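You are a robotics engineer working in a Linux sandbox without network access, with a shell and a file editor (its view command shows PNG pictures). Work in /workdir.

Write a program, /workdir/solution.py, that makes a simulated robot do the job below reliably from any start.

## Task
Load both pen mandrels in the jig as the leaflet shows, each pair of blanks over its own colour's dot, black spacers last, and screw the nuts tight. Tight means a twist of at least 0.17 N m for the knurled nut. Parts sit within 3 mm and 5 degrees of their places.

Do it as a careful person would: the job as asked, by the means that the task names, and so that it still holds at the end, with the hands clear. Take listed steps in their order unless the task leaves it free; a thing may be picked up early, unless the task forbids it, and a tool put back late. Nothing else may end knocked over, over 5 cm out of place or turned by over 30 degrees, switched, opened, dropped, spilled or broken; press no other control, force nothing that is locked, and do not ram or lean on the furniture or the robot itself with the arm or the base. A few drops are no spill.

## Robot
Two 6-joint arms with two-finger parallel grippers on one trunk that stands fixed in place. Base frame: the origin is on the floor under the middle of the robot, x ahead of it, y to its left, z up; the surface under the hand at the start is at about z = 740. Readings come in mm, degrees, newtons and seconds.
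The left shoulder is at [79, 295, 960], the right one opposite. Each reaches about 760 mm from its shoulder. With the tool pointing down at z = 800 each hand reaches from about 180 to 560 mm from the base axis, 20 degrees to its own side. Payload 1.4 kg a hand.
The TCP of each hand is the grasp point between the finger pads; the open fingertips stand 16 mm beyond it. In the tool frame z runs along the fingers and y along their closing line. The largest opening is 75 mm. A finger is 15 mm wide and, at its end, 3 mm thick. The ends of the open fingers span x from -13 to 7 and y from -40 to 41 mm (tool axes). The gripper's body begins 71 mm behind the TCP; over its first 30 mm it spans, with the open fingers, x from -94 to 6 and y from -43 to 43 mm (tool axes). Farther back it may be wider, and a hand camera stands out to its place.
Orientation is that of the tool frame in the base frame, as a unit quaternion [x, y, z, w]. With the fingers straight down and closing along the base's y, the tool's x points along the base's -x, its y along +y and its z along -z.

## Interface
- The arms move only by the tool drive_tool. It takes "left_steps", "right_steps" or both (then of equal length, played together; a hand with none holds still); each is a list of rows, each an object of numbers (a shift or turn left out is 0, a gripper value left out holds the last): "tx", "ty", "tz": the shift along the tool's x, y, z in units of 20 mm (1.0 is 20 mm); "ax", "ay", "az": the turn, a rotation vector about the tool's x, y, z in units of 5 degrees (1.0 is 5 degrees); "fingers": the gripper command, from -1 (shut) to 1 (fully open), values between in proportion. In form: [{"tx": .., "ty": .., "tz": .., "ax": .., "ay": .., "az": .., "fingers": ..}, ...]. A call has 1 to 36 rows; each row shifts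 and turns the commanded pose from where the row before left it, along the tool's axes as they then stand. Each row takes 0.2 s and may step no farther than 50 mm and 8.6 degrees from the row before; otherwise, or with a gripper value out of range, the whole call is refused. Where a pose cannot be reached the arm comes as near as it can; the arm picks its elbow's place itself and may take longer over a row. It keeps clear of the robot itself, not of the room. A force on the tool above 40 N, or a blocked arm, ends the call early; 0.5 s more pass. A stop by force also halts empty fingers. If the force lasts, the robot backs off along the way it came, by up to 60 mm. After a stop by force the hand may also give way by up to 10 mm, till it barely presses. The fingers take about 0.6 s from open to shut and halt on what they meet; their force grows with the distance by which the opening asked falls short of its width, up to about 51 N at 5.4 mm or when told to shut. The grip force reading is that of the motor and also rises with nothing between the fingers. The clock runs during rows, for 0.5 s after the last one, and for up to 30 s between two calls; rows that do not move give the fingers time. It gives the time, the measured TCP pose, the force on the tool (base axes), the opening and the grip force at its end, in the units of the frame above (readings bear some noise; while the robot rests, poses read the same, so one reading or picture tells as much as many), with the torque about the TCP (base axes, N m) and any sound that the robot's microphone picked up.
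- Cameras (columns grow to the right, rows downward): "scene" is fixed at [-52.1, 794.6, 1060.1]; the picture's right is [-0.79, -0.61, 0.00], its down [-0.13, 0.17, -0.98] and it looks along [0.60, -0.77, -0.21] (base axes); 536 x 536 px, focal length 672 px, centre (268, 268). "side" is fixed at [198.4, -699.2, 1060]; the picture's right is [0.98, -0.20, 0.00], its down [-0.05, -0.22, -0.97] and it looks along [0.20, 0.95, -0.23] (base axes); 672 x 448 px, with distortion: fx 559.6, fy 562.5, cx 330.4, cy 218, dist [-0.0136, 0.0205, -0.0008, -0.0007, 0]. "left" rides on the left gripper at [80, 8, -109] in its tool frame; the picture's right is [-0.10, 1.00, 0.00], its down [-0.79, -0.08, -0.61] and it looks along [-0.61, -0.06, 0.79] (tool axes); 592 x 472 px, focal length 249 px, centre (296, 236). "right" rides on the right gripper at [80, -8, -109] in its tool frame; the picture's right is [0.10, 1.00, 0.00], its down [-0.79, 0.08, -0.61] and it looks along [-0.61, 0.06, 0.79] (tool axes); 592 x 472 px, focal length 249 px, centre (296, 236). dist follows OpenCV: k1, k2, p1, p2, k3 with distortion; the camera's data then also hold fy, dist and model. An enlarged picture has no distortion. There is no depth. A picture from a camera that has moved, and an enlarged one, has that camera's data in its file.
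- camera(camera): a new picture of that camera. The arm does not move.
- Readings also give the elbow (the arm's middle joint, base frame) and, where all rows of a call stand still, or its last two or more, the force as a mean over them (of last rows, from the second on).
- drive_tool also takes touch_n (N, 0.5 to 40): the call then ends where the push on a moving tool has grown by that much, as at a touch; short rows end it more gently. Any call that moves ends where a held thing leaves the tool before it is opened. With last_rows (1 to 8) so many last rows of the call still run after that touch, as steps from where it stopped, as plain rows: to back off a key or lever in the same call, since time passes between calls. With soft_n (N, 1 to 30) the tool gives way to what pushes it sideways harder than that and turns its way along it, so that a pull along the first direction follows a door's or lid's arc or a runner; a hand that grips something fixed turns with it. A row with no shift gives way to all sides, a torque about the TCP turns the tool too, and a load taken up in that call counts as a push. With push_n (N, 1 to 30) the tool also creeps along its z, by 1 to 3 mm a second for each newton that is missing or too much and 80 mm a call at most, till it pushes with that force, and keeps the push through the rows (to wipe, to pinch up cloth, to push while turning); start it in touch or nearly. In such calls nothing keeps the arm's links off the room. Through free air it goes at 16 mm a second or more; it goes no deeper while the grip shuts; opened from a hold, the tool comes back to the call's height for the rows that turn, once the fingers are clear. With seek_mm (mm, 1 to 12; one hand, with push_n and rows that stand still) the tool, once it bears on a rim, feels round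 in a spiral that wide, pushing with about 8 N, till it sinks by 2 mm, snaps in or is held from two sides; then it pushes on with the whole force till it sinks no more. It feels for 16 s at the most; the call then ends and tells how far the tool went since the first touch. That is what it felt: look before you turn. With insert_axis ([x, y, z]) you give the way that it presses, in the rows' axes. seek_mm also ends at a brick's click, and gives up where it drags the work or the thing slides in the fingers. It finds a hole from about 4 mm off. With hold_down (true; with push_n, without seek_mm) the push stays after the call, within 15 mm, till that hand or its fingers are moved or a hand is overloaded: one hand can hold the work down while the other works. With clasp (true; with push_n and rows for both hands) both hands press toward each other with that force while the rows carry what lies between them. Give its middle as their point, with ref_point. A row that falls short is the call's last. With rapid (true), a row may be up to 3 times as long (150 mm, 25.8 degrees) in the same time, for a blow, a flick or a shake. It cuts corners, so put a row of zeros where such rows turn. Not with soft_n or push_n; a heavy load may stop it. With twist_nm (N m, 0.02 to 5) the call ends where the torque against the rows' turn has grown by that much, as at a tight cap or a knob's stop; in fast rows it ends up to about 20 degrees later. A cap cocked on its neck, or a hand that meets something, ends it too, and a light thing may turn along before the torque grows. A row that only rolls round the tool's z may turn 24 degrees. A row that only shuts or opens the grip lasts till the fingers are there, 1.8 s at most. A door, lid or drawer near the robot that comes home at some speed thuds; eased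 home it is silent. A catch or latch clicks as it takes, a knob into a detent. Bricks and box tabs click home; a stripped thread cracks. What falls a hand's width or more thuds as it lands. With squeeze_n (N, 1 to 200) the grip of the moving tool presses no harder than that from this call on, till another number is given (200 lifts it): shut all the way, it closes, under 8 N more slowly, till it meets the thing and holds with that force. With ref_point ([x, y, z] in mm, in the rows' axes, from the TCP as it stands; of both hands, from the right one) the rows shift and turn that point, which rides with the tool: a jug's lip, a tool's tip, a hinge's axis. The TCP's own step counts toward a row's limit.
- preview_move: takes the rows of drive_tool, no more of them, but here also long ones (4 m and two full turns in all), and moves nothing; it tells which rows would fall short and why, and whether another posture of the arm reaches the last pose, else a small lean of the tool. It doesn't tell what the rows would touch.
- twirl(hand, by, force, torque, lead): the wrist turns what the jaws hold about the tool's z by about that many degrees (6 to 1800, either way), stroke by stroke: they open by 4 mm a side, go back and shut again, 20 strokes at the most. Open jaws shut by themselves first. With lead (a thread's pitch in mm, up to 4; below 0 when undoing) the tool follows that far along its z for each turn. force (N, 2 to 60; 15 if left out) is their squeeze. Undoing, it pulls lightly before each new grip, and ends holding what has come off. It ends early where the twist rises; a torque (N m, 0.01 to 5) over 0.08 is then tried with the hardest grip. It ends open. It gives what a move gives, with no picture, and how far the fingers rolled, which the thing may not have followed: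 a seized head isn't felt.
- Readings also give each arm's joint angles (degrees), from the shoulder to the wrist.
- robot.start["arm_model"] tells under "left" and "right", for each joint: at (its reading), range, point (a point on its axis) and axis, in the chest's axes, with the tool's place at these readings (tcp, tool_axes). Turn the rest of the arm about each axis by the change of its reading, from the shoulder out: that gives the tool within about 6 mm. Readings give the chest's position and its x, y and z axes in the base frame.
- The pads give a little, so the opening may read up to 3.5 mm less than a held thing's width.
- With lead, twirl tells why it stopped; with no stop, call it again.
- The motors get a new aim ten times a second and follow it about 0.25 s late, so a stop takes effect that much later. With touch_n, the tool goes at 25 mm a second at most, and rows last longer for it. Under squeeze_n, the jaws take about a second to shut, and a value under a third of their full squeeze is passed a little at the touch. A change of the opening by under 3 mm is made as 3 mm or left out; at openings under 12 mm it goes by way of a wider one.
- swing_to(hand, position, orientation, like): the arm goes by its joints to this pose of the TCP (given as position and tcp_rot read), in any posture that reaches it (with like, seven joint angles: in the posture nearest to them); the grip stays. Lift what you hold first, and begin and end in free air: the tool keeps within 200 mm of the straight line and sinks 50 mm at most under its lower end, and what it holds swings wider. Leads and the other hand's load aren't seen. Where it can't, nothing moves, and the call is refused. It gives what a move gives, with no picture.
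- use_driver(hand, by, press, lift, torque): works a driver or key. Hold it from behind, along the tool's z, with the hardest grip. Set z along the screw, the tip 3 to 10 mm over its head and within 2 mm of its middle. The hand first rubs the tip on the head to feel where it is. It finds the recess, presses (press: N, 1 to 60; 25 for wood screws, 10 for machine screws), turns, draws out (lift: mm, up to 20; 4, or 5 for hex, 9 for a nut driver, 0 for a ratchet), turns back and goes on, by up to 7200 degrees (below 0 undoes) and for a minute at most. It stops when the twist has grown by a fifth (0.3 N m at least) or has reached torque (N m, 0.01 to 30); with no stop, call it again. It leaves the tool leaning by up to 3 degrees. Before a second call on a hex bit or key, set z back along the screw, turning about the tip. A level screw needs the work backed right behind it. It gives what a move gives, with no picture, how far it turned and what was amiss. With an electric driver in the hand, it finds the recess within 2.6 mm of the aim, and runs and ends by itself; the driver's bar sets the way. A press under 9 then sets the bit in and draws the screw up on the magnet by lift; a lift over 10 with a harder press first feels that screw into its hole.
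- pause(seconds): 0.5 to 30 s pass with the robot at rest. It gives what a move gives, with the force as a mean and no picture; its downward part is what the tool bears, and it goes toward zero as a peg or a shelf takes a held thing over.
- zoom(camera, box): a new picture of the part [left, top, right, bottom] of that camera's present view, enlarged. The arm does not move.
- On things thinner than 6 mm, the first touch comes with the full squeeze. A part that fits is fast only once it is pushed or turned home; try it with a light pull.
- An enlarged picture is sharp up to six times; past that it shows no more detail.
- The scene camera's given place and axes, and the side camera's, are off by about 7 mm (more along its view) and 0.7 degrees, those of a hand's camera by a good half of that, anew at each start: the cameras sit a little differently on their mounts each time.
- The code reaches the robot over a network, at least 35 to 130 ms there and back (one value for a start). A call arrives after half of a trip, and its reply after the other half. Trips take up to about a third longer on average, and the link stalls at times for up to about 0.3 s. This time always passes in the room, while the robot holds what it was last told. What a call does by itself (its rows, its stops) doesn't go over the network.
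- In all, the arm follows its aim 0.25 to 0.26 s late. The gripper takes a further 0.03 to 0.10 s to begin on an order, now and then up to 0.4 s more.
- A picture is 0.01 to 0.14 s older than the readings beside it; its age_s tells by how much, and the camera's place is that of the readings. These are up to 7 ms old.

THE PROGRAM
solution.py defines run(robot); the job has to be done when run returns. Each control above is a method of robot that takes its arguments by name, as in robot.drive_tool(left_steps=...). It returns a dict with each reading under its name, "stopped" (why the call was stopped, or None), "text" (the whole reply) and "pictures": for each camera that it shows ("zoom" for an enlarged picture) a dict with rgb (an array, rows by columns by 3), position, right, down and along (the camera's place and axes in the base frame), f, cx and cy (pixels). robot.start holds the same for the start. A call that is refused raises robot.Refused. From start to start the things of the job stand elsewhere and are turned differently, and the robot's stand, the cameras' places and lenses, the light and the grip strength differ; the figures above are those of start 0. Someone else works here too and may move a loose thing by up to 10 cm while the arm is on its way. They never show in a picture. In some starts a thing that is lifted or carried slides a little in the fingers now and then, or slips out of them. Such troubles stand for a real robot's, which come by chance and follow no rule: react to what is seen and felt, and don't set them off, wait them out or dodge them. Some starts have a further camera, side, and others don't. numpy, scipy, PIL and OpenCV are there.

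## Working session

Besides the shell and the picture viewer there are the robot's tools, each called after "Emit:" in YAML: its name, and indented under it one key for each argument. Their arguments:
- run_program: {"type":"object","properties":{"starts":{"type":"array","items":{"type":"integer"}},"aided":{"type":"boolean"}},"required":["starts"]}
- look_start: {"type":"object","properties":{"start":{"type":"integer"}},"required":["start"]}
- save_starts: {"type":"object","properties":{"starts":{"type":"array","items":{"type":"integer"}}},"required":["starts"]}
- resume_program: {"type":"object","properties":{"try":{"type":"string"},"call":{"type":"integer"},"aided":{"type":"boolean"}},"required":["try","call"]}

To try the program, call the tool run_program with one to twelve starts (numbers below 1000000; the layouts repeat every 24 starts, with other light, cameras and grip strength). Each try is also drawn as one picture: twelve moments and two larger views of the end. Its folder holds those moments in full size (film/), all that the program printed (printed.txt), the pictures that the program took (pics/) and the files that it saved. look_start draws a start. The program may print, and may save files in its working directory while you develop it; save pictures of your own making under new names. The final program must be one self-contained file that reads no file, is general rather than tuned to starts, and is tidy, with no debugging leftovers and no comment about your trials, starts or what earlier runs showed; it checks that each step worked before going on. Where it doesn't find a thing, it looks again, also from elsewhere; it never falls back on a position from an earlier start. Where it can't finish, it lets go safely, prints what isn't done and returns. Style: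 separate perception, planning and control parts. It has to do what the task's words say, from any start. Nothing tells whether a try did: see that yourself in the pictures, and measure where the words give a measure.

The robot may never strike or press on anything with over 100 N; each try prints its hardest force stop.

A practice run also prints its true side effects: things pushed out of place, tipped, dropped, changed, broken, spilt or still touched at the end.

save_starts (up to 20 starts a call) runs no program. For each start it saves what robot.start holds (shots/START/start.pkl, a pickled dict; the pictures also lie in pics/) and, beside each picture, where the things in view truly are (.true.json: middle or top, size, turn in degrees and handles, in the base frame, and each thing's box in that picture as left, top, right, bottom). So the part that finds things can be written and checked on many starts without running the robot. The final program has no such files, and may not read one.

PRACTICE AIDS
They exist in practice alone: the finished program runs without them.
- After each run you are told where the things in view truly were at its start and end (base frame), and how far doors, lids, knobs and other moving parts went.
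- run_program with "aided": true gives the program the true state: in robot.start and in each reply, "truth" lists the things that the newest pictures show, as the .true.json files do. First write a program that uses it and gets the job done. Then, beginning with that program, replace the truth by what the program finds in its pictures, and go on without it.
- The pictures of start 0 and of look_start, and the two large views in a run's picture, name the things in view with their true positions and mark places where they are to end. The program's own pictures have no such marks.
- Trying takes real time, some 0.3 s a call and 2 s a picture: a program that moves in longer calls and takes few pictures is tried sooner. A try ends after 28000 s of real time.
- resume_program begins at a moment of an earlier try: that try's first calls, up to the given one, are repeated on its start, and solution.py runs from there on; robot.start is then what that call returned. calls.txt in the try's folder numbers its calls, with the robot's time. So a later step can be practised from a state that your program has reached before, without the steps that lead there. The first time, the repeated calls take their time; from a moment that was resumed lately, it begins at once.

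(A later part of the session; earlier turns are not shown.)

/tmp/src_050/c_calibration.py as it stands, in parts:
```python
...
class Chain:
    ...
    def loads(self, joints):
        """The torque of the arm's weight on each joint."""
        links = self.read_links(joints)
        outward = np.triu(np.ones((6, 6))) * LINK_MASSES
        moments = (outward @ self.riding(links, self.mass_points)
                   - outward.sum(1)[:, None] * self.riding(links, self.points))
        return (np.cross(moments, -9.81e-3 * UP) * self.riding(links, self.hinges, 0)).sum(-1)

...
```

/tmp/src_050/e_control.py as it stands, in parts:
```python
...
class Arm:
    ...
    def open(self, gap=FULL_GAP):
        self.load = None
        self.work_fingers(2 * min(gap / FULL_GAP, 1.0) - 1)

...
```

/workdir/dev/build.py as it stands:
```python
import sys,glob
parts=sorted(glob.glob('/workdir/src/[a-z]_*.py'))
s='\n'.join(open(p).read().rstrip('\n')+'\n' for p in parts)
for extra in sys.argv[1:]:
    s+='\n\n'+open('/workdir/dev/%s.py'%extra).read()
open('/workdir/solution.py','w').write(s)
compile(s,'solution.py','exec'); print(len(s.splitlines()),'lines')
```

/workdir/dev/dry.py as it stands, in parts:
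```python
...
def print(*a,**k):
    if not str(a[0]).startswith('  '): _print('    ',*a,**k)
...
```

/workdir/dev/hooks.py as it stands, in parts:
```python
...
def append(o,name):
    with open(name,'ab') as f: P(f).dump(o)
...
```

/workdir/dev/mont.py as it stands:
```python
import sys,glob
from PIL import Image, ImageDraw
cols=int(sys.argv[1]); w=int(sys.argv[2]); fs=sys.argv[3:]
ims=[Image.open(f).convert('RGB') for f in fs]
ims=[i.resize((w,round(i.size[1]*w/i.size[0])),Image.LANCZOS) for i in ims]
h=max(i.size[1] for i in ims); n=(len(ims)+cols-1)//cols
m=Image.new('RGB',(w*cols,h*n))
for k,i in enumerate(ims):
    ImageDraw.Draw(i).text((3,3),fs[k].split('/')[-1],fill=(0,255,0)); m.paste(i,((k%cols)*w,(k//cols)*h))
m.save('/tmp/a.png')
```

```bash
cd /workdir; cut -c1-200 runs/050_start71/detail.txt; grep -n -E "^  > |engage|Trying|Setback|load" runs/046_start69/detail.txt | sed -n '/spacer/,/nut/p' | cut -c1-170 | head -120
```

```text
  > yellow [732. 325.] l tilt 57 lean 0 askew 22 az 270.0 270.0 cost 14.1 [410.  40.] call 0 see 0 t 950
   pick [-0.18  0.53  0.57]
   load [ 0.5 -0.5 -0.5] [-0.2  0.6  1. ] 0.91
   load [-0.   0.2  0. ] [-0.2 -0.1  0. ] 0.87
  > yellow [411.  39.] r tilt 57 lean 0.0 askew 0.0 az 0.0 0.0 cost 9.5 yellow call 27 see 6 t 1001
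   pick [-2.3  -1.9  -1.93]
   load [0.7 0.4 0.3] [ 0.3 -2.6  0. ] 0.93
   load [-0.   0.   0.1] [ 0.1 -0.7  0.1] 0.95
   engage -0.4 [ 2.93  2.86 -0.95] [-1.3  0.7]
   load [-0. -0.  0.] [-0.  -0.1  0. ] 0.93
   engage -1.5 [0.19 1.65 0.35] [-1.6  1.2  0.7  0.3 -1.  -0.9  0.2]
   load [-0.4  0.   0.3] [-0.   1.2  0.1] 0.96
   engage -0.4 [ 0.1   0.91 -9.49] [-1.6  0.9  0.1]
   apart 1.2
   lowered 92 of 94 [ 0.5 -0.3 -1.4]
   seated 0.97 [-1.38  1.25  0.79] yaw -1
The job is not done enough
The purple side still lacks: steel, spacer, nut.
The yellow side still lacks: steel, spacer, nut.
calls 109 setbacks 0 t 1128 real 85 [5, 5] [False, False]
140:  > spacer [276. -46.] l tilt 45 lean 0.0 askew 0.0 az 300.0 320.0 cost 4.9 yellow call 891 see 233 t 1335
142:   load [ 1.1 -1.5  0.2] [ 0. -0. -0.] 0.75
143:   load [ 0.7 -0.7 -0.2] [ 0.  -0.1 -0. ] 0.76
144:   engage -0.4 [ 0.68 -0.22 -0.08] [ 0.3 -0.2 -0.2 -0.1 -0.1 -0.   0.1  0.1  0.1]
145:   load [ 0.5 -0.5 -0.1] [-0.  -0.1 -0.1] 0.76
146:   engage -1.5 [-0.99  1.3  -0.38] [-0.  -0.1 -0.1 -0.   0.3  0.1 -0.1 -0.   0.3]
147:   load [ 0.3 -0.3 -0.1] [-0.  -0.1 -0. ] 0.76
148:   engage -0.4 [-0.98 -0.66 -0.4 ] [-0.5 -0.1 -0.   0.2  0.1 -0.2 -0.1  0.3 -0.3]
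149:   load [ 0.2 -0.2 -0.1] [-0.  -0.1  0. ] 0.76
150:   engage -3.0 [-2.17  0.88 -0.59] [-0.3  0.1 -0.   0.4 -0.2 -0.1  0.4 -0.2  0.3]
151:   load [ 0.2 -0.2 -0.1] [-0.1 -0.1  0. ] 0.77
152:   engage 1.5 [ 1.9  -1.62 -0.74] [-0.4  0.1  0.1  0.1  0.3 -0.1  0.2 -0.1  0.2]
153:Trying again: the spacer does not go onto the rod.
154:   load [ 0.2 -0.2 -0.1] [ 0. -0.  0.] 0.77
155:   engage -0.4 [-0.09  0.42 -0.82] [-0.  -0.3  0.   0.   0.3  0.1  0.1 -0.1 -0.2]
156:   load [ 0.1 -0.1 -0. ] [-0.1 -0.1 -0. ] 0.77
157:   engage -1.5 [-1.34  0.35 -0.5 ] [-0.1  0.   0.2  0.   0.1  0.1 -0.   0.  -0.3]
158:   load [0. 0. 0.] [-0.1 -0.1 -0. ] 0.75
159:   engage -0.4 [ 1.41 -0.3  -0.6 ] [-0.2  0.1  0.1  0.  -0.  -0.2  0.   0.2  0. ]
160:   load [0. 0. 0.] [-0.  -0.1 -0. ] 0.75
161:   engage -3.0 [-0.63  1.   -0.5 ] [-0.3  0.3 -0.2 -0.1  0.3 -0.  -0.1  0.1 -0.2]
162:   load [ 0.1 -0.  -0. ] [-0.  -0.1 -0. ] 0.76
163:   engage 1.5 [ 3.21 -2.12 -0.44] [-0.2  0.  -0.1  0.1  0.1  0.  -0.1  0.1  0.1]
164:Trying again: the spacer does not go onto the rod.
165:   load [ 0. -0. -0.] [-0. -0.  0.] 0.74
166:   engage -0.4 [ 0.79 -0.46 -0.72] [ 0.3  0.  -0.2 -0.  -0.1  0.  -0.   0.  -0.2]
167:   load [ 0.1 -0.1 -0. ] [-0.  -0.1 -0. ] 0.75
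168:   engage -1.5 [-0.35  1.34 -0.66] [-0.3 -0.  -0.1 -0.3 -0.1  0.1  0.2  0.1  0.1]
169:   load [-0.2  0.2  0.1] [-0.1 -0.1 -0. ] 0.76
170:   engage -0.4 [-0.08 -0.47 -0.53] [-0.4  0.4  0.1  0.2  0.  -0.1 -0.  -0.1 -0.1]
171:   load [-0.1  0.2  0.1] [-0.  -0.1 -0. ] 0.76
172:   engage -3.0 [-2.02  1.7  -0.53] [-0.   0.3  0.1 -0.2  0.   0.1  0.1 -0.1 -0.2]
173:   load [-0.  0.  0.] [-0.  -0.1  0. ] 0.75
174:   engage 1.5 [ 0.9  -1.31 -0.37] [-0.4  0.2  0.1 -0.   0.1  0.1  0.1 -0.1  0.5]
175:Trying again: the spacer does not go onto the rod.
176:   load [ 0. -0. -0.] [ 0.1 -0.  -0.1] 0.76
177:   engage -0.4 [ 1.32 -0.18 -0.26] [ 0.1 -0.   0.1 -0.1  0.2  0.  -0.1 -0.1  0.4]
178:   load [ 0.1 -0.  -0. ] [ 0.  -0.1 -0. ] 0.76
179:   engage -1.5 [-0.06  0.73 -0.49] [-0.4  0.2  0.1  0.   0.2  0.   0.2 -0.1 -0.2]
180:   load [ 0. -0.  0.] [-0.1 -0.1 -0. ] 0.75
181:   engage -0.4 [-0.86 -0.51 -0.36] [-0.5 -0.1  0.3  0.   0.1  0.1 -0.1  0.2 -0.1]
182:   load [-0.1 -0.2 -0.1] [-0.  -0.1 -0.1] 0.65
183:   engage -3.0 [-2.44  1.11 -0.43] [ 0.   0.1 -0.3 -0.  -0.1  0.3  0.1 -0.1  0.3]
184:   load [0.1 0.3 0.2] [-0.1 -0.1  0. ] 0.72
185:   engage 1.5 [ 1.78 -1.28 -0.58] [-0.3 -0.1  0.1  0.1  0.1  0.1  0.  -0.  -0. ]
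186:   !2 deliver thread_part engage call 1740 see 438 gap [14.3, 27.0]
187:Setback: the spacer does not go onto the rod.
188:   load [ 0.1 -0.9 -0.4] [0. 0. 0.] 0.56
189:  > spacer [273. -42.] l tilt 45 lean 0.0 askew 0.0 az 300.0 330.0 cost 4.9 purple call 1754 see 444 t 2340
191:   load [ 1.  -1.7  0.4] [-0. -0.  0.] 0.69
192:   load [ 1.  -0.7 -0.2] [ 0. -0.  0.] 0.71
193:   engage -0.4 [ 1.67 -1.07  0.1 ] [-0.4 -0.2  0.1  0.3  0.2 -0.   0.1  0.1  0. ]
194:   load [ 0.7 -0.4 -0.2] [-0.  -0.1  0. ] 0.69
195:   engage -1.5 [ 0.67  0.11 -0.3 ] [ 0.2  0.4 -0.1  0.   0.8 -0.  -0.2 -0.3  0.3]
196:   load [ 0.4 -0.2 -0.1] [-0.  -0.1 -0. ] 0.68
197:   engage -0.4 [ 1.51  0.44 -0.39] [ 0.1 -0.1 -0.1 -0.  -0.1 -0.5  0.3  0.3  0.4]
198:   load [ 0.   0.  -0.1] [ 0.  -0.1  0. ] 0.67
199:   engage -3.0 [-0.95  0.71 -0.29] [-0.3 -0.   0.3  0.   0.7 -0.4 -0.1 -0.1 -0.2]
200:   load [ 0. -0.  0.] [-0.  -0.1 -0. ] 0.67
201:   engage 1.5 [ 1.02 -1.68 -2.72] [ 0.4 -0.1 -0.2 -0.1 -0.  -0.5  0.6 -0.  -0.3]
202:Trying again: the spacer does not go onto the rod.
203:   load [ 0.2 -0.1 -0.1] [ 0. -0. -0.] 0.71
204:   engage -0.4 [ 1.72 -0.55 -0.38] [-0.3 -0.1 -0.1  0.1  0.3  0.1 -0.2  0.  -0.2]
205:   load [-0.   0.1  0. ] [-0.  -0.1 -0. ] 0.71
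206:   engage -1.5 [ 1.2   0.24 -0.14] [-0.4  0.1  0.2  0.3  0.  -0.5  0.4  0.2 -0.4]
207:   load [-0.  -0.1  0. ] [-0.  -0.1  0. ] 0.72
208:   engage -0.4 [ 0.44 -0.24 -0.31] [-0.3  0.4 -0.   0.   0.  -0.1  0.2 -0.   0.1]
209:   load [ 0.  -0.1 -0. ] [-0.1 -0.1 -0. ] 0.69
210:   engage -3.0 [ 0.06 -0.22 -0.57] [-0.1 -0.2  0.3  0. ]
211:   load [ 0.1 -0.  -0. ] [-0.  -0.1  0. ] 0.70
212:   engage 1.5 [ 2.01 -1.02 -5.32] [-0.1 -0.2  0.6  0.2 -0.3 -0.2  0.   0.  -0.3]
216:  > spacer [372. -52.] r tilt 45 lean 0.0 askew 0.0 az 30.0 40.0 cost 5.0 yellow call 2179 see 546 t 2829
218:   load [ 0.6  0.1 -0.6] [-0.  -0.1 -0. ] 0.70
219:   load [ 0.3  0.2 -0.1] [-0.  -0.1 -0. ] 0.68
220:   engage -0.4 [  1.12  -0.48 -10.49] [0.1 0.1 0. ]
224:  > nut [ 330. -167.] l tilt 45 lean 0.0 askew 0.0 az 300.0 30.0 cost 5.0 purple call 2209 see 555 t 2879
```

```bash
cd /workdir; rm -rf /tmp/src_050; cp -r src /tmp/src_050; grep -n "def overturning\|def turn_nut_over\|(\*tilts, 52, 57)" src/*; grep -n "^def locate" -A75 src/b_perception.py; sed -n 1,214p src/c_calibration.py
```

```text
src/d_planning.py:356:        return [Grip(tilt, 38, (0, 0, 7), abs(lean) / 3 + 3 * (askew != 0), lean, askew) for tilt in (*tilts, 52, 57)
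src/d_planning.py:641:def overturning(arms, world, stack):
src/h_job.py:67:    def turn_nut_over(self, stack):
391:def locate(body, view, radius, turning=(0, 0, 0), farther=0.03, tipping=0.0):
392-    """Find a body in a close view: within radius mm, a turn either way and a share of its distance."""
393-    depth, turning = view.depth(body.middle), np.array(turning, float)
394-    turns = np.outer(evenly(np.linalg.norm(turning), 3.0), unit(turning))
395-    thread = body.kind == "mandrel" and (body.pivot or 0) > MANDREL - THREAD
396-    coarse = view.reduced(min(1.0, (6.0 if thread else 2.5) * depth / view.focal))
397-    scales = 1 + evenly(max(farther, 0.06 * (body.kind in BLANKS)), 0.015 if thread else 0.03)
398-    spread = [3, 3, 3, *np.maximum(np.minimum(np.abs(turning) / 2, 8), [tipping, tipping, 0])]
399-    firsts = [fit(slide(body, coarse, radius * coarse.focal / depth, scales, some, 2), [coarse], spread, (2, 2), 2)
400-              for some in np.array_split(turns, len(turns) // 8 * 2 + 1)]
401-    ray = (firsts[0].middle - view.eye) / view.depth(firsts[0].middle)
402-    starts = firsts + [first.moved((first.middle - view.eye) * ((depth + change) / view.depth(first.middle) - 1))
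403-                       for first, change in product(firsts, (-2.5, 0, 2.5))]
404-    sides, rise = ((-0.4, 0.4), PITCH) if thread else ((0.0,), 0.5)
405-    best = replace(body, score=-1.0)
406-    for _ in range(4):                                   # a fit may lock onto a chamfer, or a thread's wrong turn
407-        found = [fit(start, [view], spread, (3, 2, 2) if thread else (4, 3, 2, 2), 3) for start in starts]
408-        for trial in found:
409-            trial.score = match(trial, view, 3, 0.5) or 0.0
410-        before, best = best.score, max(found + [best], key=lambda trial: trial.score)
411-        if best.score < before + 0.015:
412-            break
413-        starts = [best.moved(view.axes @ [side, up * rise, 0] + ray * change) for side, up, change
414-                  in product(sides, (-1, 0, 1), (-2.2, 2.2) if thread else (-2.5, 0, 2.5))]
415-    return best
416-
417-
418-def looks_black(mandrel, view):
419-    """Whether the view is dark where a mandrel's hexagon would be."""
420-    pixels = view.project(mandrel.point(np.vstack([arc(7.5, z, 8)[:, :3] for z in (60, 64, 68)])))
421-    own = np.median(sample(view.rgb, pixels).mean(-1))
422-    return own < 0.32 * np.percentile(view.rgb[::6, ::6].mean(-1), 90)
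423-
424-
425-def pinched(mandrel, pinch, hinge, held_at, swing=0.0, spin=0.0):
426-    """A mandrel laid flat between the pads, through the pinch; swung about the hinge, and spun."""
427-    axis = mandrel.axes[:, 2]
428-    axes = turned(swing * hinge) @ turned(np.degrees((axis @ hinge) * np.cross(hinge, axis))) @ mandrel.axes @ yawed(spin)
429-    return replace(mandrel, at=pinch - held_at * axes[:, 2], axes=axes)
430-
431-
432-def freedom(mandrel, pinch, hinge, sideways):
433-    """The ways in which the pads let a mandrel move, each as far as is likely."""
434-    axis = mandrel.axes[:, 2]
435-    side = np.cross(hinge, axis)
436-    turns = np.array([2.5 * hinge, 0.5 * side, 5 * axis])
437-    return np.block([[np.array([3 * axis, sideways * side, 0.5 * hinge]), np.zeros((3, 3))],
438-                     [np.radians(np.cross(turns, mandrel.middle - pinch)), turns]])
439-
440-
441-def find_pinched(mandrel, pinch, hinge, view, holds, swings, spins):
442-    """A held mandrel that may have slid through the pinch, swung about the hinge and rolled between the pads."""
443-    coarse = view.reduced(min(1.0, 2.0 * view.depth(mandrel.middle) / view.focal))
444-
445-    def best(trials, count):
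446-        return sorted(trials, key=lambda trial: 0.003 * np.linalg.norm(trial.local(pinch)[:2]) - trial.score
447-                      + 0.2 * np.linalg.norm(trial.axes[:, 2] - mandrel.axes[:, 2]))[:count]
448-
449-    def rated(trial):
450-        return replace(trial, score=slide(trial, coarse, 3).score)
451-
452-    def fitted(trial, sideways):
453-        for each, reaches, detail in (coarse, (4, 3, 2), 2), (view, (3, 2, 2), 3):
454-            trial = fit(trial, [each], freedom(trial, pinch, hinge, sideways), reaches, detail)
455-        return replace(trial, score=(match(trial, view, 3, 0.5) or 0.0) * looks_black(trial, view))
456-
457-    trials = [pinched(mandrel, pinch, hinge, *pair) for pair in product(holds, swings)]
458-    trials = best([rated(trial) for trial in trials if view.shows(trial.point(SHANK * UP))], 6)
459-    trials = best([rated(replace(trial, axes=trial.axes @ yawed(spin))) for trial in trials for spin in spins], 5)
460-    return (best([fitted(*pair) for pair in product(trials, (1, 6))], 1) or [replace(mandrel, score=0.0)])[0]
461-
462-
463-def shows_bare_rod(mandrel, pinch, view):
464-    """Whether the view shows nothing but rod far under the pinch."""
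465-    rod = rod_of(mandrel, mandrel.local(pinch)[2] - 63)
466-    return slide(rod, view.reduced(min(1.0, 2.5 * view.depth(pinch) / view.focal)), 14, 1 + evenly(0.24, 0.06)).score > 0.75

# ======================================================================================
# Calibration: where the arms truly are, from what their cameras see
# ======================================================================================

JOINTS = [0, 1, 3, 4, 5, 6]
LINK_MASSES = np.array([0.0, 1.3, 1.0, 0.4, 0.4, 0.7])
TURN_WEIGHT = np.array([1, 1, 1, 3.5, 3.5, 3.5])        # weighs mm against degrees
FINGERTIP = np.array([5.0, 39.0, 14.0])                 # as the camera sees it, in the open hand

# An arm's errors: joint offsets, sag per N m, gear play, the pose of its foot and of its camera.
OFFSET, SAG, PLAY, FOOT, MOUNT = (slice(6 * k, 6 * k + 6) for k in range(5))
USUAL_ERRORS = np.array([0, 0, 0, 0, 0, 0,
                         0, 0.04, 0, 0.28, 0.6, 0,
                         -0.15, -0.04, 0, -0.03, -0.07, -0.05,
                         0, 0, 0, 0, -0.8, 0,
                         0, 0, 0, 0, 0, 0])
ERROR_SPREAD = np.array([0.8, 0.8, 1, 3, 2.5, 3.5,
                         0.001, 0.03, 0.12, 0.3, 0.5, 0.1,
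                         0.02, 0.03, 0.03, 0.04, 0.04, 0.04,
                         3, 3, 5, 0.4, 0.6, 0.3,
                         3.5, 3.5, 3.5, 0.3, 0.3, 0.3])


class Chain:
    """An arm's kinematics, as its motors read it and as it truly stands."""

    def __init__(self, start, side):
        model = start["arm_model"][side]
        chest = pose_of(start["chest position"], np.transpose(start["chest axes"]))
        self.zero, limits, points, hinges = (np.array(model[key], float)[JOINTS]
                                             for key in ("at", "range", "point", "axis"))
        self.limits = limits + [4, -4]
        self.limits[2, 0] = 24                           # keeps the elbow bent
        self.points, self.hinges = carried(chest, points), unit(hinges @ chest[:3, :3].T)
        self.tool = chest @ pose_of(model["tcp"], turned(turn_of(np.transpose(model["tool_axes"]))))
        self.lens = View(start["pictures"][side])
        self.read_mount = np.linalg.inv(self.tool) @ self.lens.pose
        self.twists = np.zeros((6, 4, 4))
        self.twists[:, :3, :3] = np.cross(np.eye(3), self.hinges[:, None])
        self.twists[:, :3, 3] = np.cross(self.points, self.hinges)
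        p = self.points
        self.mass_points = np.array([p[0], (p[1] + p[2]) / 2, (p[2] + p[3]) / 2, p[4], p[5],
                                     carried(self.tool, np.array([[-35.0, 0, -100]]))[0]])
        self.errors = USUAL_ERRORS.copy()

    def read_links(self, joints):
        """How each link has moved from where the arm's model gives it."""
        angle = np.radians(joints - self.zero)[..., None, None]
        links = np.eye(4) + np.sin(angle) * self.twists + (1 - np.cos(angle)) * (self.twists @ self.twists)
        for i in range(1, 6):
            links[..., i, :, :] = links[..., i - 1, :, :] @ links[..., i, :, :]
        return links

    @staticmethod
    def riding(links, points, weight=1.0):
        """One point on each link, or with weight 0 one direction."""
        return (links[..., :3, :3] @ points[..., None])[..., 0] + weight * links[..., :3, 3]

    def loads(self, joints):
        """The torque of the arm's weight on each joint."""
        links = self.read_links(joints)
        outward = np.triu(np.ones((6, 6))) * LINK_MASSES
        moments = (outward @ self.riding(links, self.mass_points)
                   - outward.sum(1)[:, None] * self.riding(links, self.points))
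        return (np.cross(moments, -9.81e-3 * UP) * self.riding(links, self.hinges, 0)).sum(-1)

    def links(self, joints, play=0.0, errors=None):
        errors = self.errors if errors is None else errors
        true = joints + errors[..., OFFSET] + errors[..., SAG] * self.loads(joints) + errors[..., PLAY] * play
        lean = turned(errors[..., FOOT][..., 3:])
        foot = pose_of(errors[..., FOOT][..., :3] + self.points[0] - lean @ self.points[0], lean)
        return foot[..., None, :, :] @ self.read_links(true)

    def read_pose(self, joints):
        return self.read_links(joints)[..., 5, :, :] @ self.tool

    def pose(self, joints, play=0.0, errors=None):
        return self.links(joints, play, errors)[..., 5, :, :] @ self.tool

    def mount(self, errors=None):
        shift, turn = np.split((self.errors if errors is None else errors)[..., MOUNT], 2, -1)
        return self.read_mount @ pose_of(shift, turned(turn))

    def jacobian(self, links, point=(0, 0, 0)):
        """Shift of a point of the tool, and its turn, for a degree of each joint."""
        hinges = self.riding(links, self.hinges, 0)
        arms = carried(links[..., 5, :, :] @ self.tool, np.array([point], float)) - self.riding(links, self.points)
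        return np.swapaxes(np.concatenate([np.radians(np.cross(hinges, arms)), hinges], -1), -1, -2)

    def solve(self, goals, near=None, rounds=14):
        """Joint readings that put the true tool at the goals, and which of them get there."""
        joints = np.zeros(goals.shape[:-2] + (6,)) + (self.guess(goals) if near is None else near)
        limits = np.minimum(self.limits[:, 0], joints), np.maximum(self.limits[:, 1], joints)
        for _ in range(rounds):
            links = self.links(joints)
            miss = difference(goals, links[..., 5, :, :] @ self.tool) * TURN_WEIGHT
            if np.abs(miss).max() < 0.01:
                break
            slope = self.jacobian(links) * TURN_WEIGHT[:, None]
            across = np.swapaxes(slope, -1, -2)
            step = np.linalg.solve(across @ slope + 0.01 * np.eye(6), across @ miss[..., None])[..., 0]
            step /= np.maximum(1, np.abs(step).max(-1, keepdims=True) / 25)
            joints = np.clip(joints + step, *limits)
        return joints, np.abs(miss).max(-1) < 0.2

    def guess(self, goals):
        wrists = carried(goals, np.array([[-43.0, 0, -165]]))[..., 0, :]
        swing = wrap(bearing(wrists - self.points[0]) - bearing(self.points[3] - self.points[0]))
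        joints = np.zeros(swing.shape + (6,)) + [0, 25, 95, 20, 90, 0]
        joints[..., 0] = self.zero[0] + swing * self.hinges[0, 2]
        return joints

    def joints_at(self, pose, joints, trust):
        """Joint readings, made finer by a read pose whose six figures are good to trust."""
        slope = self.jacobian(self.read_links(joints)) / np.c_[trust]
        miss = difference(pose, self.read_pose(joints)) / trust
        return joints + np.linalg.solve(slope.T @ slope + np.eye(6) / 0.1 ** 2, slope.T @ miss)


@dataclass(eq=False)
class Shot:
    """A wide view from a hand, with the parts found in it as (kind, pixel, score, yaw)."""
    chain: Chain
    joints: np.ndarray
    play: np.ndarray
    view: View
    sightings: list

    def place_camera(self):
        self.view.pose = self.chain.pose(self.joints, self.play) @ self.chain.mount()

    def part(self, index):
        kind, pixel, score, yaw = self.sightings[index]
        half = PARTS[kind][1] / 2
        return Body(kind, self.view.at_height(pixel, TABLE + half) - half * UP, yawed(yaw), score)


def align(shot, known):
    """Turn a shot's camera so that the parts it sees fall on those known before."""
    seen = [shot.part(i) for i in range(len(shot.sightings))]
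    if not seen or not known:
        return
    rays, goals = (unit(np.array([part.middle for part in parts]) - shot.view.eye) for parts in (seen, known))
    alike = np.array([[a.kind == b.kind for b in known] for a in seen])
    turns = np.stack(np.meshgrid(*[np.arange(-10.0, 10.1)] * 3), -1).reshape(-1, 3)
    apart = 2 - 2 * (rays @ np.swapaxes(turned(turns), 1, 2)) @ goals.T
    merit = (alike * np.exp(-apart / np.radians(1.6) ** 2)).max(2).sum(1) - (turns ** 2).sum(1) / 150
    if merit.max() > 1.8:
        shot.view.pose = pose_of(shot.view.eye, turned(turns[merit.argmax()]) @ shot.view.axes)


def gather(shots, tolerance):
    """Group the sightings by the part that they show: (part, [(shot, index), ...])."""
    groups = []
    for shot in shots:
        for index in range(len(shot.sightings)):
            part = shot.part(index)
            apart = [level_distance(part.at, other.at) if other.kind == part.kind and members[-1][0] is not shot
                     else np.inf for other, members in groups]
            if min(apart, default=np.inf) < tolerance:
                other, members = groups[int(np.argmin(apart))]
                members.append((shot, index))
                other.at = other.at + (part.at - other.at) / len(members)
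                other.score += part.score
            else:
                groups.append((part, [(shot, index)]))
    return groups


def adjust(chains, shots, groups, fingertips):
    """Fit the arms' errors to the sightings; returns the median miss in pixels."""
    groups = [group for group in groups if len(group[1]) > 1]
    seen = [(shots.index(shot), k, *shot.sightings[i][1]) for k, (_, members) in enumerate(groups)
            for shot, i in members]
    seen = np.array(seen).reshape(-1, 4)
    which, mark = seen[:, :2].astype(int).T
    size = len(USUAL_ERRORS)
    middles = [part.middle for part, _ in groups]
    usual = np.concatenate([USUAL_ERRORS] * len(chains) + middles)
    spread = np.concatenate([ERROR_SPREAD] * len(chains) + [[50, 50, 0.2]] * len(groups))
    values = np.concatenate([chain.errors for chain in chains] + middles)

    def pixels(cameras, points, view):
        local = ((points - cameras[..., :3, 3])[..., None, :] @ cameras[..., :3, :3])[..., 0, :]
        return view.centre + view.focal * local[..., :2] / local[..., 2:]

    def misses(trials):
        points, found = trials[:, size * len(chains):].reshape(len(trials), -1, 3), []
        for k, chain in enumerate(chains):
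            own = [i for i, shot in enumerate(shots) if shot.chain is chain]
            if not own:
                continue
            errors, view, rows = trials[:, None, size * k:size * (k + 1)], shots[own[0]].view, np.isin(which, own)
            joints, play = np.array([shots[i].joints for i in own]), np.array([shots[i].play for i in own])
            cameras = (chain.pose(joints, play, errors) @ chain.mount(errors))[:, np.searchsorted(own, which[rows])]
            found.append(pixels(cameras, points[:, mark[rows]], view) - seen[rows, 2:])
            if fingertips.get(chain) is not None:
                found.append(pixels(chain.mount(errors), FINGERTIP * [[1, -1, 1], [1, 1, 1]], view)
                             - fingertips[chain])
        return np.concatenate(found, 1)

    miss = np.zeros((0, 2))
    for scale in (40, 20, 8, 4, 2, 2):
        trials = misses(values + np.vstack([np.zeros(len(values)), np.diag(spread * 1e-3)]))
        miss, slope = trials[0], (trials[1:] - trials[0]).reshape(len(values), -1) * 1e3
        trust = np.repeat(1 / (1 + (miss ** 2).sum(1) / scale ** 2), 2)
        values = values - spread * np.linalg.solve((slope * trust) @ slope.T + np.eye(len(values)),
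                                                   (slope * trust) @ miss.ravel() + (values - usual) / spread)
    for k, chain in enumerate(chains):
        chain.errors = values[size * k:size * (k + 1)]
    for shot in shots:
        shot.place_camera()
    return float(np.median(np.linalg.norm(miss, axis=1))) if len(miss) else np.inf
```

```bash
cd /workdir; python3 dev/mont.py 3 500 runs/046_start69/see_237.jpg runs/046_start69/see_238.jpg runs/046_start69/see_239.jpg runs/046_start69/see_246.jpg runs/046_start69/see_300.jpg runs/046_start69/see_301.jpg; dev/rd 046_start69 900 960 | cut -c1-150
```

```text
900 1360.7 drive l n7  p[271.4 -33.1 756. ] F[0. 1. 1.] T[ 0.01  0.04 -0.04] gap 28.8 g 0  
902 1362.2 drive l n4 R p[272.8 -35.6 757.9] F[ 0. -1.  0.] T[0.05 0.01 0.03] gap 28.8 g 0  
903 1363.5 drive l n4 R p[269.9 -31.9 755.3] F[-0.  1. -0.] T[-0.02 -0.02  0.04] gap 28.8 g 0  
904 1364.9 drive l n4 R p[272.  -35.3 760.3] F[-1. -0. -0.] T[ 0.    0.02 -0.02] gap 28.8 g 0  
905 1366.4 drive l n4 R p[272.  -36.1 758.7] F[-0.  1. -0.] T[ 0.01  0.   -0.02] gap 28.8 g 0  
906 1367.7 drive l n4 R p[270.2 -33.8 757.1] F[-1.  1.  0.] T[-0.03 -0.02  0.  ] gap 28.8 g 0  
907 1369.1 drive l n4 R p[270.1 -35.5 758. ] F[-1.  0. -0.] T[-0.04  0.04 -0.02] gap 28.8 g 0  
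908 1370.5 drive l n4 R p[271.4 -35.3 758.1] F[-1. -0.  0.] T[ 0.01 -0.04 -0.01] gap 28.8 g 0  
910 1372.0 drive l n4 R p[272.6 -36.2 758.9] F[-1.  1. -0.] T[-0.04 -0.03  0.  ] gap 28.8 g 0  
911 1373.5 drive l n4 R p[272.4 -34.6 757.8] F[-0.  1. -0.] T[-0.02  0.    0.03] gap 28.8 g 0  
912 1374.8 drive l n4 R p[270.5 -36.  757.9] F[-1. -1. -0.] T[ 0.02  0.   -0.01] gap 28.8 g 0  
914 1376.3 drive l n4 R p[272.9 -35.8 758. ] F[ 1.  0. -0.] T[0.01 0.01 0.01] gap 28.8 g 0  
915 1377.7 drive l n4 R p[274.  -34.1 757.3] F[-1.  0.  0.] T[0.   0.01 0.02] gap 28.8 g 0  
916 1379.7 drive l n7  p[271.8 -31.6 751.8] F[-0.  1.  2.] T[0.03 0.01 0.01] gap 28.8 g 0  
917 1381.5 drive l n2 {'squeeze_n': 22} p[271.8 -31.  750.4] F[-0.  0.  1.] T[ 0.   -0.03  0.  ] gap 14.3 g 19
918 1383.6 drive l n8  p[274.7 -33.6 792. ] F[-1. -0. -2.] T[ 0.   -0.08  0.07] gap 14.3 g 19  
920 1384.5 swing l n0  p[274.7 -33.2 793.1] F[-0.  0. -2.] T[-0.02 -0.03  0.03] gap 14.3 g 19  
921 1390.4 drive l n26  p[ 438.1    6.6 1026.1] F[-2.  0. -1.] T[-0.01 -0.04  0.02] gap 14.3 g 19  
923 1392.5 drive l n6  p[ 434.1    6.6 1010.4] F[ 3. -2.  1.] T[0.04 0.03 0.03] gap 14.3 g 19  
926 1394.2 drive l n4 R p[ 432.7    8.7 1005.7] F[-1.  1. -0.] T[0.   0.01 0.01] gap 14.3 g 19  
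927 1395.6 drive l n4 R p[ 433.6    9.3 1006.2] F[-0. -0. -1.] T[ 0.   -0.03 -0.03] gap 14.3 g 19  
928 1396.9 drive l n4 R p[ 434.1    9.4 1006.5] F[-1.  0. -0.] T[0.02 0.   0.  ] gap 14.3 g 19  
929 1398.4 drive l n4 R p[ 434.1    9.3 1006.7] F[0. 0. 0.] T[ 0.   -0.01  0.02] gap 14.3 g 19  
930 1399.8 drive l n4 R p[ 433.7    8.6 1006.6] F[-1.  1. -1.] T[ 0.   -0.06  0.01] gap 14.3 g 19  
931 1401.1 drive l n4 R p[ 432.8    7.4 1006.8] F[ 0.  1. -1.] T[-0.03 -0.01 -0.02] gap 14.3 g 19  
932 1402.5 drive l n4 R p[ 433.1    8.2 1007.1] F[-1.  1. -1.] T[-0.01 -0.02  0.03] gap 14.3 g 19  
933 1403.9 drive l n4 R p[ 433.4    8.5 1007.2] F[-1.  0. -1.] T[-0.03 -0.02 -0.01] gap 14.3 g 19  
935 1405.5 drive l n4 R p[ 433.9    8.2 1007.4] F[ 1. -1.  0.] T[ 0.01  0.04 -0.02] gap 14.3 g 19  
936 1406.8 drive l n4 R p[ 433.8    8.3 1007.3] F[-1. -1. -0.] T[ 0.03 -0.04 -0.01] gap 14.3 g 20  
938 1408.5 drive l n4 R p[ 434.7    8.3 1007.8] F[-0.  0. -1.] T[ 0.03 -0.03  0.02] gap 14.3 g 19  
939 1409.8 drive l n4 R p[ 432.7    9.3 1004.1] F[-0.  0. -1.] T[ 0.02  0.02 -0.01] gap 14.3 g 19  
940 1411.2 drive l n4 R p[ 433.5    9.2 1006. ] F[ 0. -1. -0.] T[ 0.    0.02 -0.03] gap 14.3 g 19  
941 1412.5 drive l n4 R p[ 433.8    8.5 1006.4] F[ 0. -1.  1.] T[ 0.01  0.03 -0.02] gap 14.3 g 19  
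942 1413.9 drive l n4 R p[ 433.     7.9 1007.3] F[ 1. -0. -1.] T[ 0.01 -0.01  0.01] gap 14.3 g 19  
944 1415.6 drive l n4 R p[ 434.4    8.5 1007.8] F[ 1. -0. -0.] T[0.02 0.01 0.02] gap 14.3 g 19  
945 1416.9 drive l n4 R p[ 433.6   10.3 1004.7] F[-1.  1. -2.] T[-0.02 -0.04 -0.03] gap 14.3 g 19  
946 1418.3 drive l n4 R p[ 434.8   10.3 1005.6] F[ 0. -1.  0.] T[0.03 0.01 0.05] gap 14.3 g 19  
947 1419.8 drive l n4 R p[ 434.8   10.6 1006.7] F[ 1. -1.  0.] T[-0.03 -0.02  0.03] gap 14.3 g 19  
948 1421.2 drive l n4 R p[ 433.5    9.  1007.1] F[ 1.  0. -0.] T[ 0.01 -0.02  0.  ] gap 14.3 g 19  
949 1422.5 drive l n4 R p[ 433.4    8.6 1007.2] F[-1.  0. -0.] T[-0.02 -0.04  0.02] gap 14.3 g 19  
950 1423.9 drive l n4 R p[ 433.6    8.7 1007.3] F[-1.  1. -2.] T[ 0.   -0.02 -0.02] gap 14.3 g 19  
951 1425.3 drive l n4 R p[ 433.9    9.1 1007.5] F[-1.  1. -1.] T[-0.01 -0.01 -0.02] gap 14.3 g 19  
953 1426.9 drive l n4 R p[ 434.7    7.6 1008.4] F[ 0.  1. -0.] T[ 0.01  0.   -0.01] gap 14.3 g 20  
954 1428.3 drive l n4 R p[ 434.2    8.6 1007.7] F[ 0. -0. -0.] T[ 0.03 -0.01  0.02] gap 14.3 g 19  
955 1429.6 drive l n4 R p[ 434.2    8.8 1007.6] F[ 0. -2. -0.] T[0.01 0.01 0.02] gap 14.3 g 19  
956 1431.0 drive l n4 R p[ 431.7    7.7 1005.4] F[-0.  1. -2.] T[ 0.01 -0.04 -0.04] gap 14.3 g 19  
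957 1432.4 drive l n4 R p[ 431.7    7.4 1005.8] F[ 2. -0. -0.] T[ 0.01 -0.02  0.03] gap 14.3 g 20  
958 1433.7 drive l n4 R p[ 432.4    7.7 1006.2] F[-0.  0. -0.] T[-0.01  0.02 -0.04] gap 14.3 g 19  
959 1435.1 drive l n4 R p[ 432.9    7.9 1006.7] F[-1. -0. -1.] T[-0.02 -0.01  0.  ] gap 14.3 g 19  
```

View /tmp/a.png

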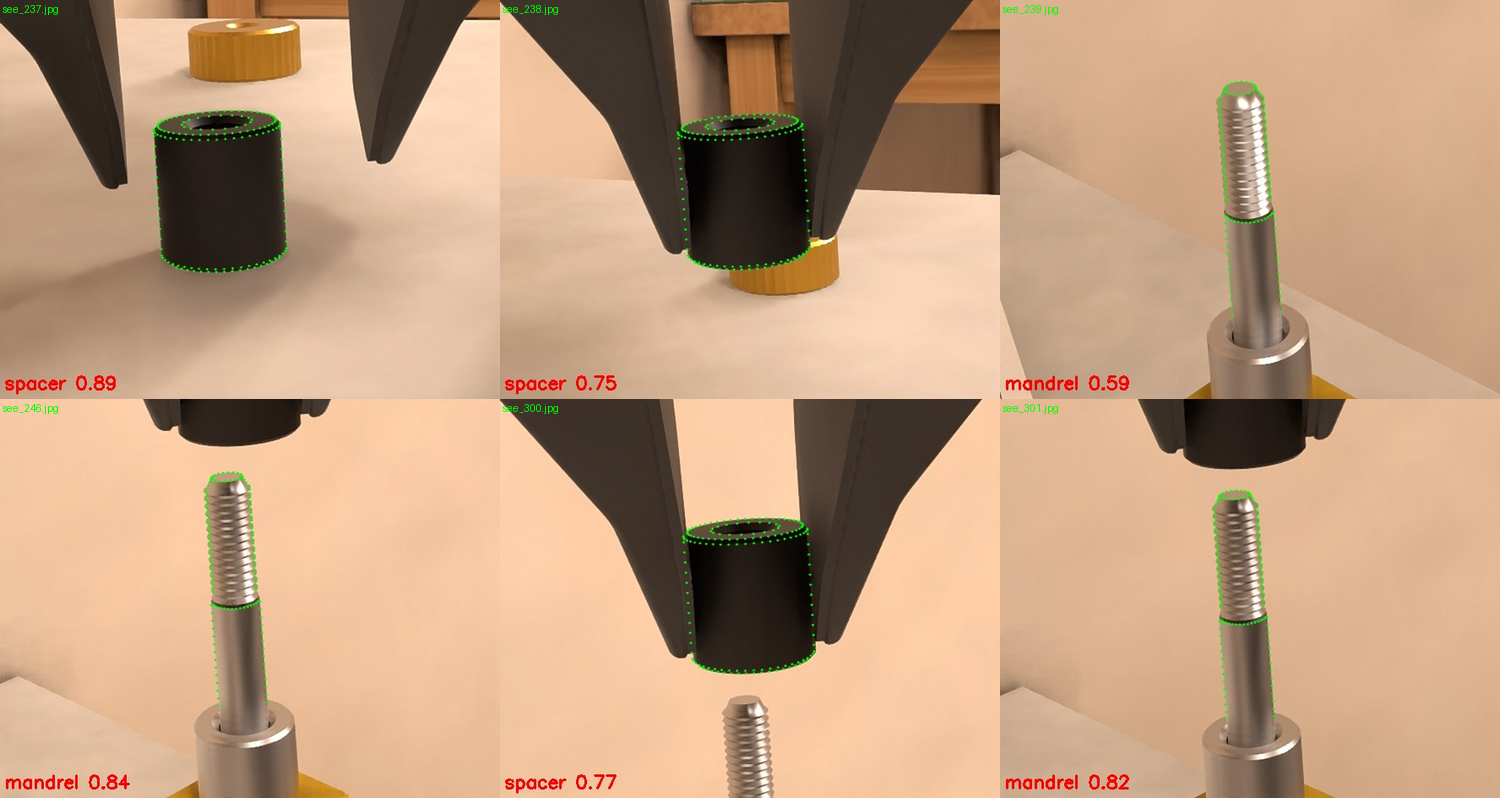

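```bash
cd /workdir; grep -E "^[0-9]+ .* drive l n7 " runs/046_start69/readings.txt | awk '$1>950 && $1<1260' | cut -c1-110; cat > dev/x_b2.py <<'E'
def run(robot):
    r=robot.camera(camera='left')
    print([(t['name'],t['centre'],t['tilt'],t.get('foot_top_z')) for t in r['truth'] if t['centre'][2]>860 and ('spacer' in t['name'] or 'mandrel' in t['name'])], r['left_position'])
E
python3 dev/build.py hooks x_b2
```

```text
969 1446.2 drive l n7  p[434.7   7.3 999.4] F[-1.  1.  2.] T[0.01 0.02 0.  ] gap 14.3 g 19  
970 1448.2 drive l n7  p[ 433.5    8.7 1015.9] F[ 1.  0. -2.] T[-0.01 -0.06 -0.01] gap 14.3 g 19  
1005 1485.9 drive l n7  p[432.7   9.7 999.3] F[-2.  2. -0.] T[ 0.03 -0.02  0.  ] gap 14.3 g 19  
1006 1487.9 drive l n7  p[ 431.3   10.9 1016.5] F[ 0. -0. -0.] T[-0.03  0.01  0.01] gap 14.3 g 19  
1043 1528.3 drive l n7  p[431.9   7.  999.4] F[-2.  3.  1.] T[ 0.    0.02 -0.04] gap 14.3 g 19  
1044 1530.3 drive l n7  p[ 430.7    8.1 1015.7] F[ 0. -1. -1.] T[ 0.   -0.05 -0.04] gap 14.3 g 19  
1074 1561.2 drive l n7  p[430.6   8.8 999.5] F[-2.  2.  1.] T[-0.01  0.03 -0.03] gap 14.3 g 19  
1075 1563.1 drive l n7  p[ 429.9   10.7 1014.8] F[ 1. -1. -2.] T[ 0.   -0.02 -0.02] gap 14.3 g 19  
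1106 1595.5 drive l n7  p[435.1   7.4 999.5] F[-2.  2.  1.] T[ 0.    0.06 -0.04] gap 14.3 g 19  
1107 1597.5 drive l n7  p[ 433.6    9.4 1018. ] F[ 0. -1. -1.] T[-0.02  0.01  0.02] gap 14.3 g 19  
1110 1602.6 drive l n7  p[ 433.6    8.8 1028.1] F[1. 0. 1.] T[0.02 0.03 0.04] gap 14.3 g 19  
1159 1659.9 drive l n7  p[432.2   8.8 999.3] F[-2.  1.  2.] T[ 0.02  0.04 -0.03] gap 14.3 g 19  
1160 1661.8 drive l n7  p[ 430.8   10.4 1018.2] F[ 1. -1. -0.] T[ 0.01  0.02 -0.05] gap 14.3 g 19  
1204 1711.8 drive l n7  p[432.5  10.8 999.8] F[-2.  1.  1.] T[ 0.02  0.01 -0.03] gap 14.3 g 19  
1205 1713.7 drive l n7  p[ 430.8   11.4 1014.6] F[ 1. -0. -2.] T[ 0.   -0.04 -0.03] gap 14.3 g 19  
1239 1750.1 drive l n7  p[433.5   8.1 999.5] F[-1.  2.  2.] T[ 0.02  0.05 -0.02] gap 14.3 g 19  
1240 1752.0 drive l n7  p[ 432.4    9.7 1013.9] F[ 1. -1. -1.] T[-0.03 -0.05 -0.03] gap 14.3 g 19  
3262 lines
```

Emit:
resume_program:
  try: "046_start69"
  call: 1239
  aided: true

```text
start 69: the program crashed; ended at 1750 s after 1 calls; force stops 0; side effects: pm spacer2f is still touched; picture: runs/051_start69/film.png
truly, at the start (base frame, mm): pen mandrel middle [436.0, 300.0, 871.0], turned -90.0 degrees; steel bushing middle [432.0, -157.0, 745.0], turned -42.0 degrees; purple pen blank middle [570.0, 11.0, 765.0], turned -150.0 degrees; brass bushing middle [360.0, -122.0, 746.0], turned 166.0 degrees; purple pen blank middle [571.0, 63.0, 765.0], turned -169.0 degrees; steel bushing middle [389.0, 236.0, 745.0], turned 164.0 degrees; black spacer middle [368.0, -50.0, 748.0], turned -149.0 degrees; pen mandrel middle [504.0, 300.0, 871.0], turned -90.0 degrees; steel bushing middle [488.0, -83.0, 745.0], turned 105.0 degrees; yellow pen blank middle [531.0,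 71.0, 765.0], turned -141.0 degrees; brass bushing middle [331.0, 114.0, 746.0], turned -61.0 degrees; yellow pen blank middle [300.0, 33.0, 765.0], turned -54.0 degrees; steel bushing middle [545.0, -36.0, 745.0], turned 13.0 degrees; black spacer middle [272.0, -45.0, 748.0], turned -60.0 degrees; knurled nut middle [328.0, -165.0, 745.0], turned -24.0 degrees; knurled nut middle [223.0, -229.0, 745.0], turned 111.0 degrees
truly, at the end (base frame, mm): pen mandrel middle [440.0, -5.0, 871.0], turned -152.0 degrees; steel bushing middle [440.0, -5.0, 829.0], turned -25.0 degrees; purple pen blank middle [440.0, 105.0, 860.0], turned 2.0 degrees; brass bushing middle [440.0, 105.0, 891.0], turned 175.0 degrees; purple pen blank middle [440.0, 105.0, 922.0], turned -90.0 degrees; steel bushing middle [440.0, 105.0, 829.0], turned 130.0 degrees; black spacer middle [368.0, -50.0, 748.0], turned -149.0 degrees; pen mandrel middle [440.0, 105.0, 871.0], turned -89.0 degrees; steel bushing middle [441.0, -6.0, 952.0], turned 105.0 degrees; yellow pen blank middle [441.0, -6.0, 922.0], turned 90.0 degrees; brass bushing middle [441.0, -5.0, 891.0], turned -64.0 degrees; yellow pen blank middle [441.0, -5.0, 860.0], turned 0.0 degrees; steel bushing middle [440.0, 105.0, 952.0], turned 12.0 degrees; black spacer middle [436.0, -3.0, 998.0], turned -42.0 degrees; knurled nut middle [328.0, -165.0, 745.0], turned -24.0 degrees; knurled nut middle [223.0, -229.0, 745.0], turned 111.0 degrees
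Traceback (most recent call last):
  File "solution.py", line 3262, in run
    print([(t['name'],t['centre'],t['tilt'],t.get('foot_top_z')) for t in r['truth'] if t['centre'][2]>860 and ('spacer' in t['name'] or 'mandrel' in t['name'])], r['left_position'])
                                                                                                                                                                   ~^^^^^^^^^^^^^^^^^
KeyError: 'left_position'
```

```bash
cd /workdir; cat > /tmp/n5.py <<'E'
import glob,re,numpy as np,collections
def vec(s): return np.array([float(x) for x in s.split()])
H=lambda a:np.array([np.cos(np.radians(a)),np.sin(np.radians(a)),0])
D=collections.defaultdict(list)
for f in sorted(glob.glob('/workdir/runs/04[0-6]_start*/detail.txt')):
    st=int(f.split('start')[1].split('/')[0])
    if st%24==4: continue
    kind=None
    for l in open(f):
        if l.startswith('  > '):
            w=l.split(); kind=w[1]; m=re.search(r' az (\S+) (\S+)',l); loads=[]; n=0
            if m: tk,lv=float(m[1]),float(m[2])
        if kind not in('steel','brass','spacer','nut'): continue
        if l.startswith('   load'):
            v=vec(re.search(r'\[(.*?)\]',l)[1]); loads.append(v@H(lv if loads else tk))
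        if l.startswith('   engage'):
            n+=1; m=re.search(r'engage (\S+) \[(.*?)\]',l); v=vec(m[2])
            if v[2]<-4.5 and loads: D[kind].append((sum(loads),loads[0],v@H(lv),v@H(lv+90),n,st))
for k,v in D.items():
    v=np.array(v); print(k,len(v),'drift %.2f+-%.2f'%(v[:,0].mean(),v[:,0].std()),'resid %.2f+-%.2f'%(v[:,2].mean(),v[:,2].std()),'side %.2f+-%.2f'%(v[:,3].mean(),v[:,3].std()),'slope %.2f'%np.polyfit(v[:,0],v[:,2],1)[0],'corr %.2f'%np.corrcoef(v[:,0],v[:,2])[0,1],'attempts',np.bincount(v[:,4].astype(int))[1:])
    print('   retried',[(int(x[5]),round(x[0],1),round(x[2],1),int(x[4])) for x in v if x[4]>1])
E
python3 /tmp/n5.py; grep -n "^def combined" -B12 -A22 src/b_perception.py
```

```text
steel 142 drift 0.38+-0.94 resid 0.20+-0.51 side 0.08+-0.59 slope 0.24 corr 0.45 attempts [135   2   2   1   1   0   0   0   0   1]
   retried [(14, np.float64(2.8), np.float64(0.2), 3), (62, np.float64(0.0), np.float64(-1.0), 2), (62, np.float64(-3.0), np.float64(-2.2), 4), (69, np.float64(2.5), np.float64(2.3), 5), (72, np.float64(0.3), np.float64(-0.1), 3), (74, np.float64(3.5), np.float64(2.4), 10), (75, np.float64(1.2), np.float64(-0.4), 2)]
brass 57 drift 0.27+-0.85 resid 0.31+-0.50 side -0.06+-0.63 slope 0.27 corr 0.47 attempts [54  0  2  0  1]
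   retried [(45, np.float64(0.9), np.float64(0.3), 3), (51, np.float64(1.5), np.float64(0.4), 3), (66, np.float64(0.4), np.float64(1.8), 5)]
spacer 51 drift 0.35+-0.87 resid 0.27+-0.41 side -0.05+-0.65 slope 0.33 corr 0.69 attempts [48  1  1  0  0  0  0  0  0  1]
   retried [(65, np.float64(1.3), np.float64(1.2), 3), (69, np.float64(4.8), np.float64(2.3), 10), (78, np.float64(1.4), np.float64(0.5), 2)]
nut 46 drift 0.24+-0.73 resid -0.15+-0.45 side -0.47+-0.54 slope -0.11 corr -0.17 attempts [44  0  2]
   retried [(54, np.float64(1.3), np.float64(-0.3), 3), (77, np.float64(-0.2), np.float64(-1.3), 3)]
470-class Fix:
471-    """A body as one look found it; its place is less sure along the line of sight than across it."""
472-    body: Body
473-    sight: np.ndarray
474-    along: float = 1.0
475-
476-    def weight(self, blur):
477-        """blur is how far the hand's readings may have strayed since the look."""
478-        across, along = 0.12 ** 2 + blur ** 2, self.along ** 2 + blur ** 2
479-        return np.eye(3) / across + np.outer(self.sight, self.sight) * (1 / along - 1 / across)
480-
481-
482:def combined(fixes, blur=0.8):
483-    """The body of the last fix, moved to the place that fits them all."""
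484-    weights = np.array([fix.weight(blur * (fix is not fixes[-1])) for fix in fixes])
485-    places = np.array([fix.body.middle for fix in fixes])
486-    trust = np.ones(len(fixes))
487-    for _ in range(4):
488-        place = np.linalg.solve(np.einsum("n,nij->ij", trust, weights), np.einsum("n,nij,nj->i", trust, weights, places))
489-        trust = 1 / (1 + np.einsum("ni,nij,nj->n", places - place, weights, places - place) / 5)
490-    return fixes[-1].body.moved(place - places[-1])
491-
492-
493-# ---- Colours ---------------------------------------------------------------------------
494-
495-def tint(colour):
496-    """Brightness, yellowness and purpleness of a colour given as logarithms over the table's."""
497-    red, green, blue = np.moveaxis(colour, -1, 0)
498-    return (red + green + blue) / 3, (red + green) / 2 - blue, (red + blue) / 2 - green
499-
500-
501-def is_bare(light, yellow, purple):
502-    """Whether a tint is that of the table, lit or in shade."""
503-    return (light > -0.58) & (np.abs(yellow) < 0.17) & (np.abs(purple) < 0.08)
504-
```

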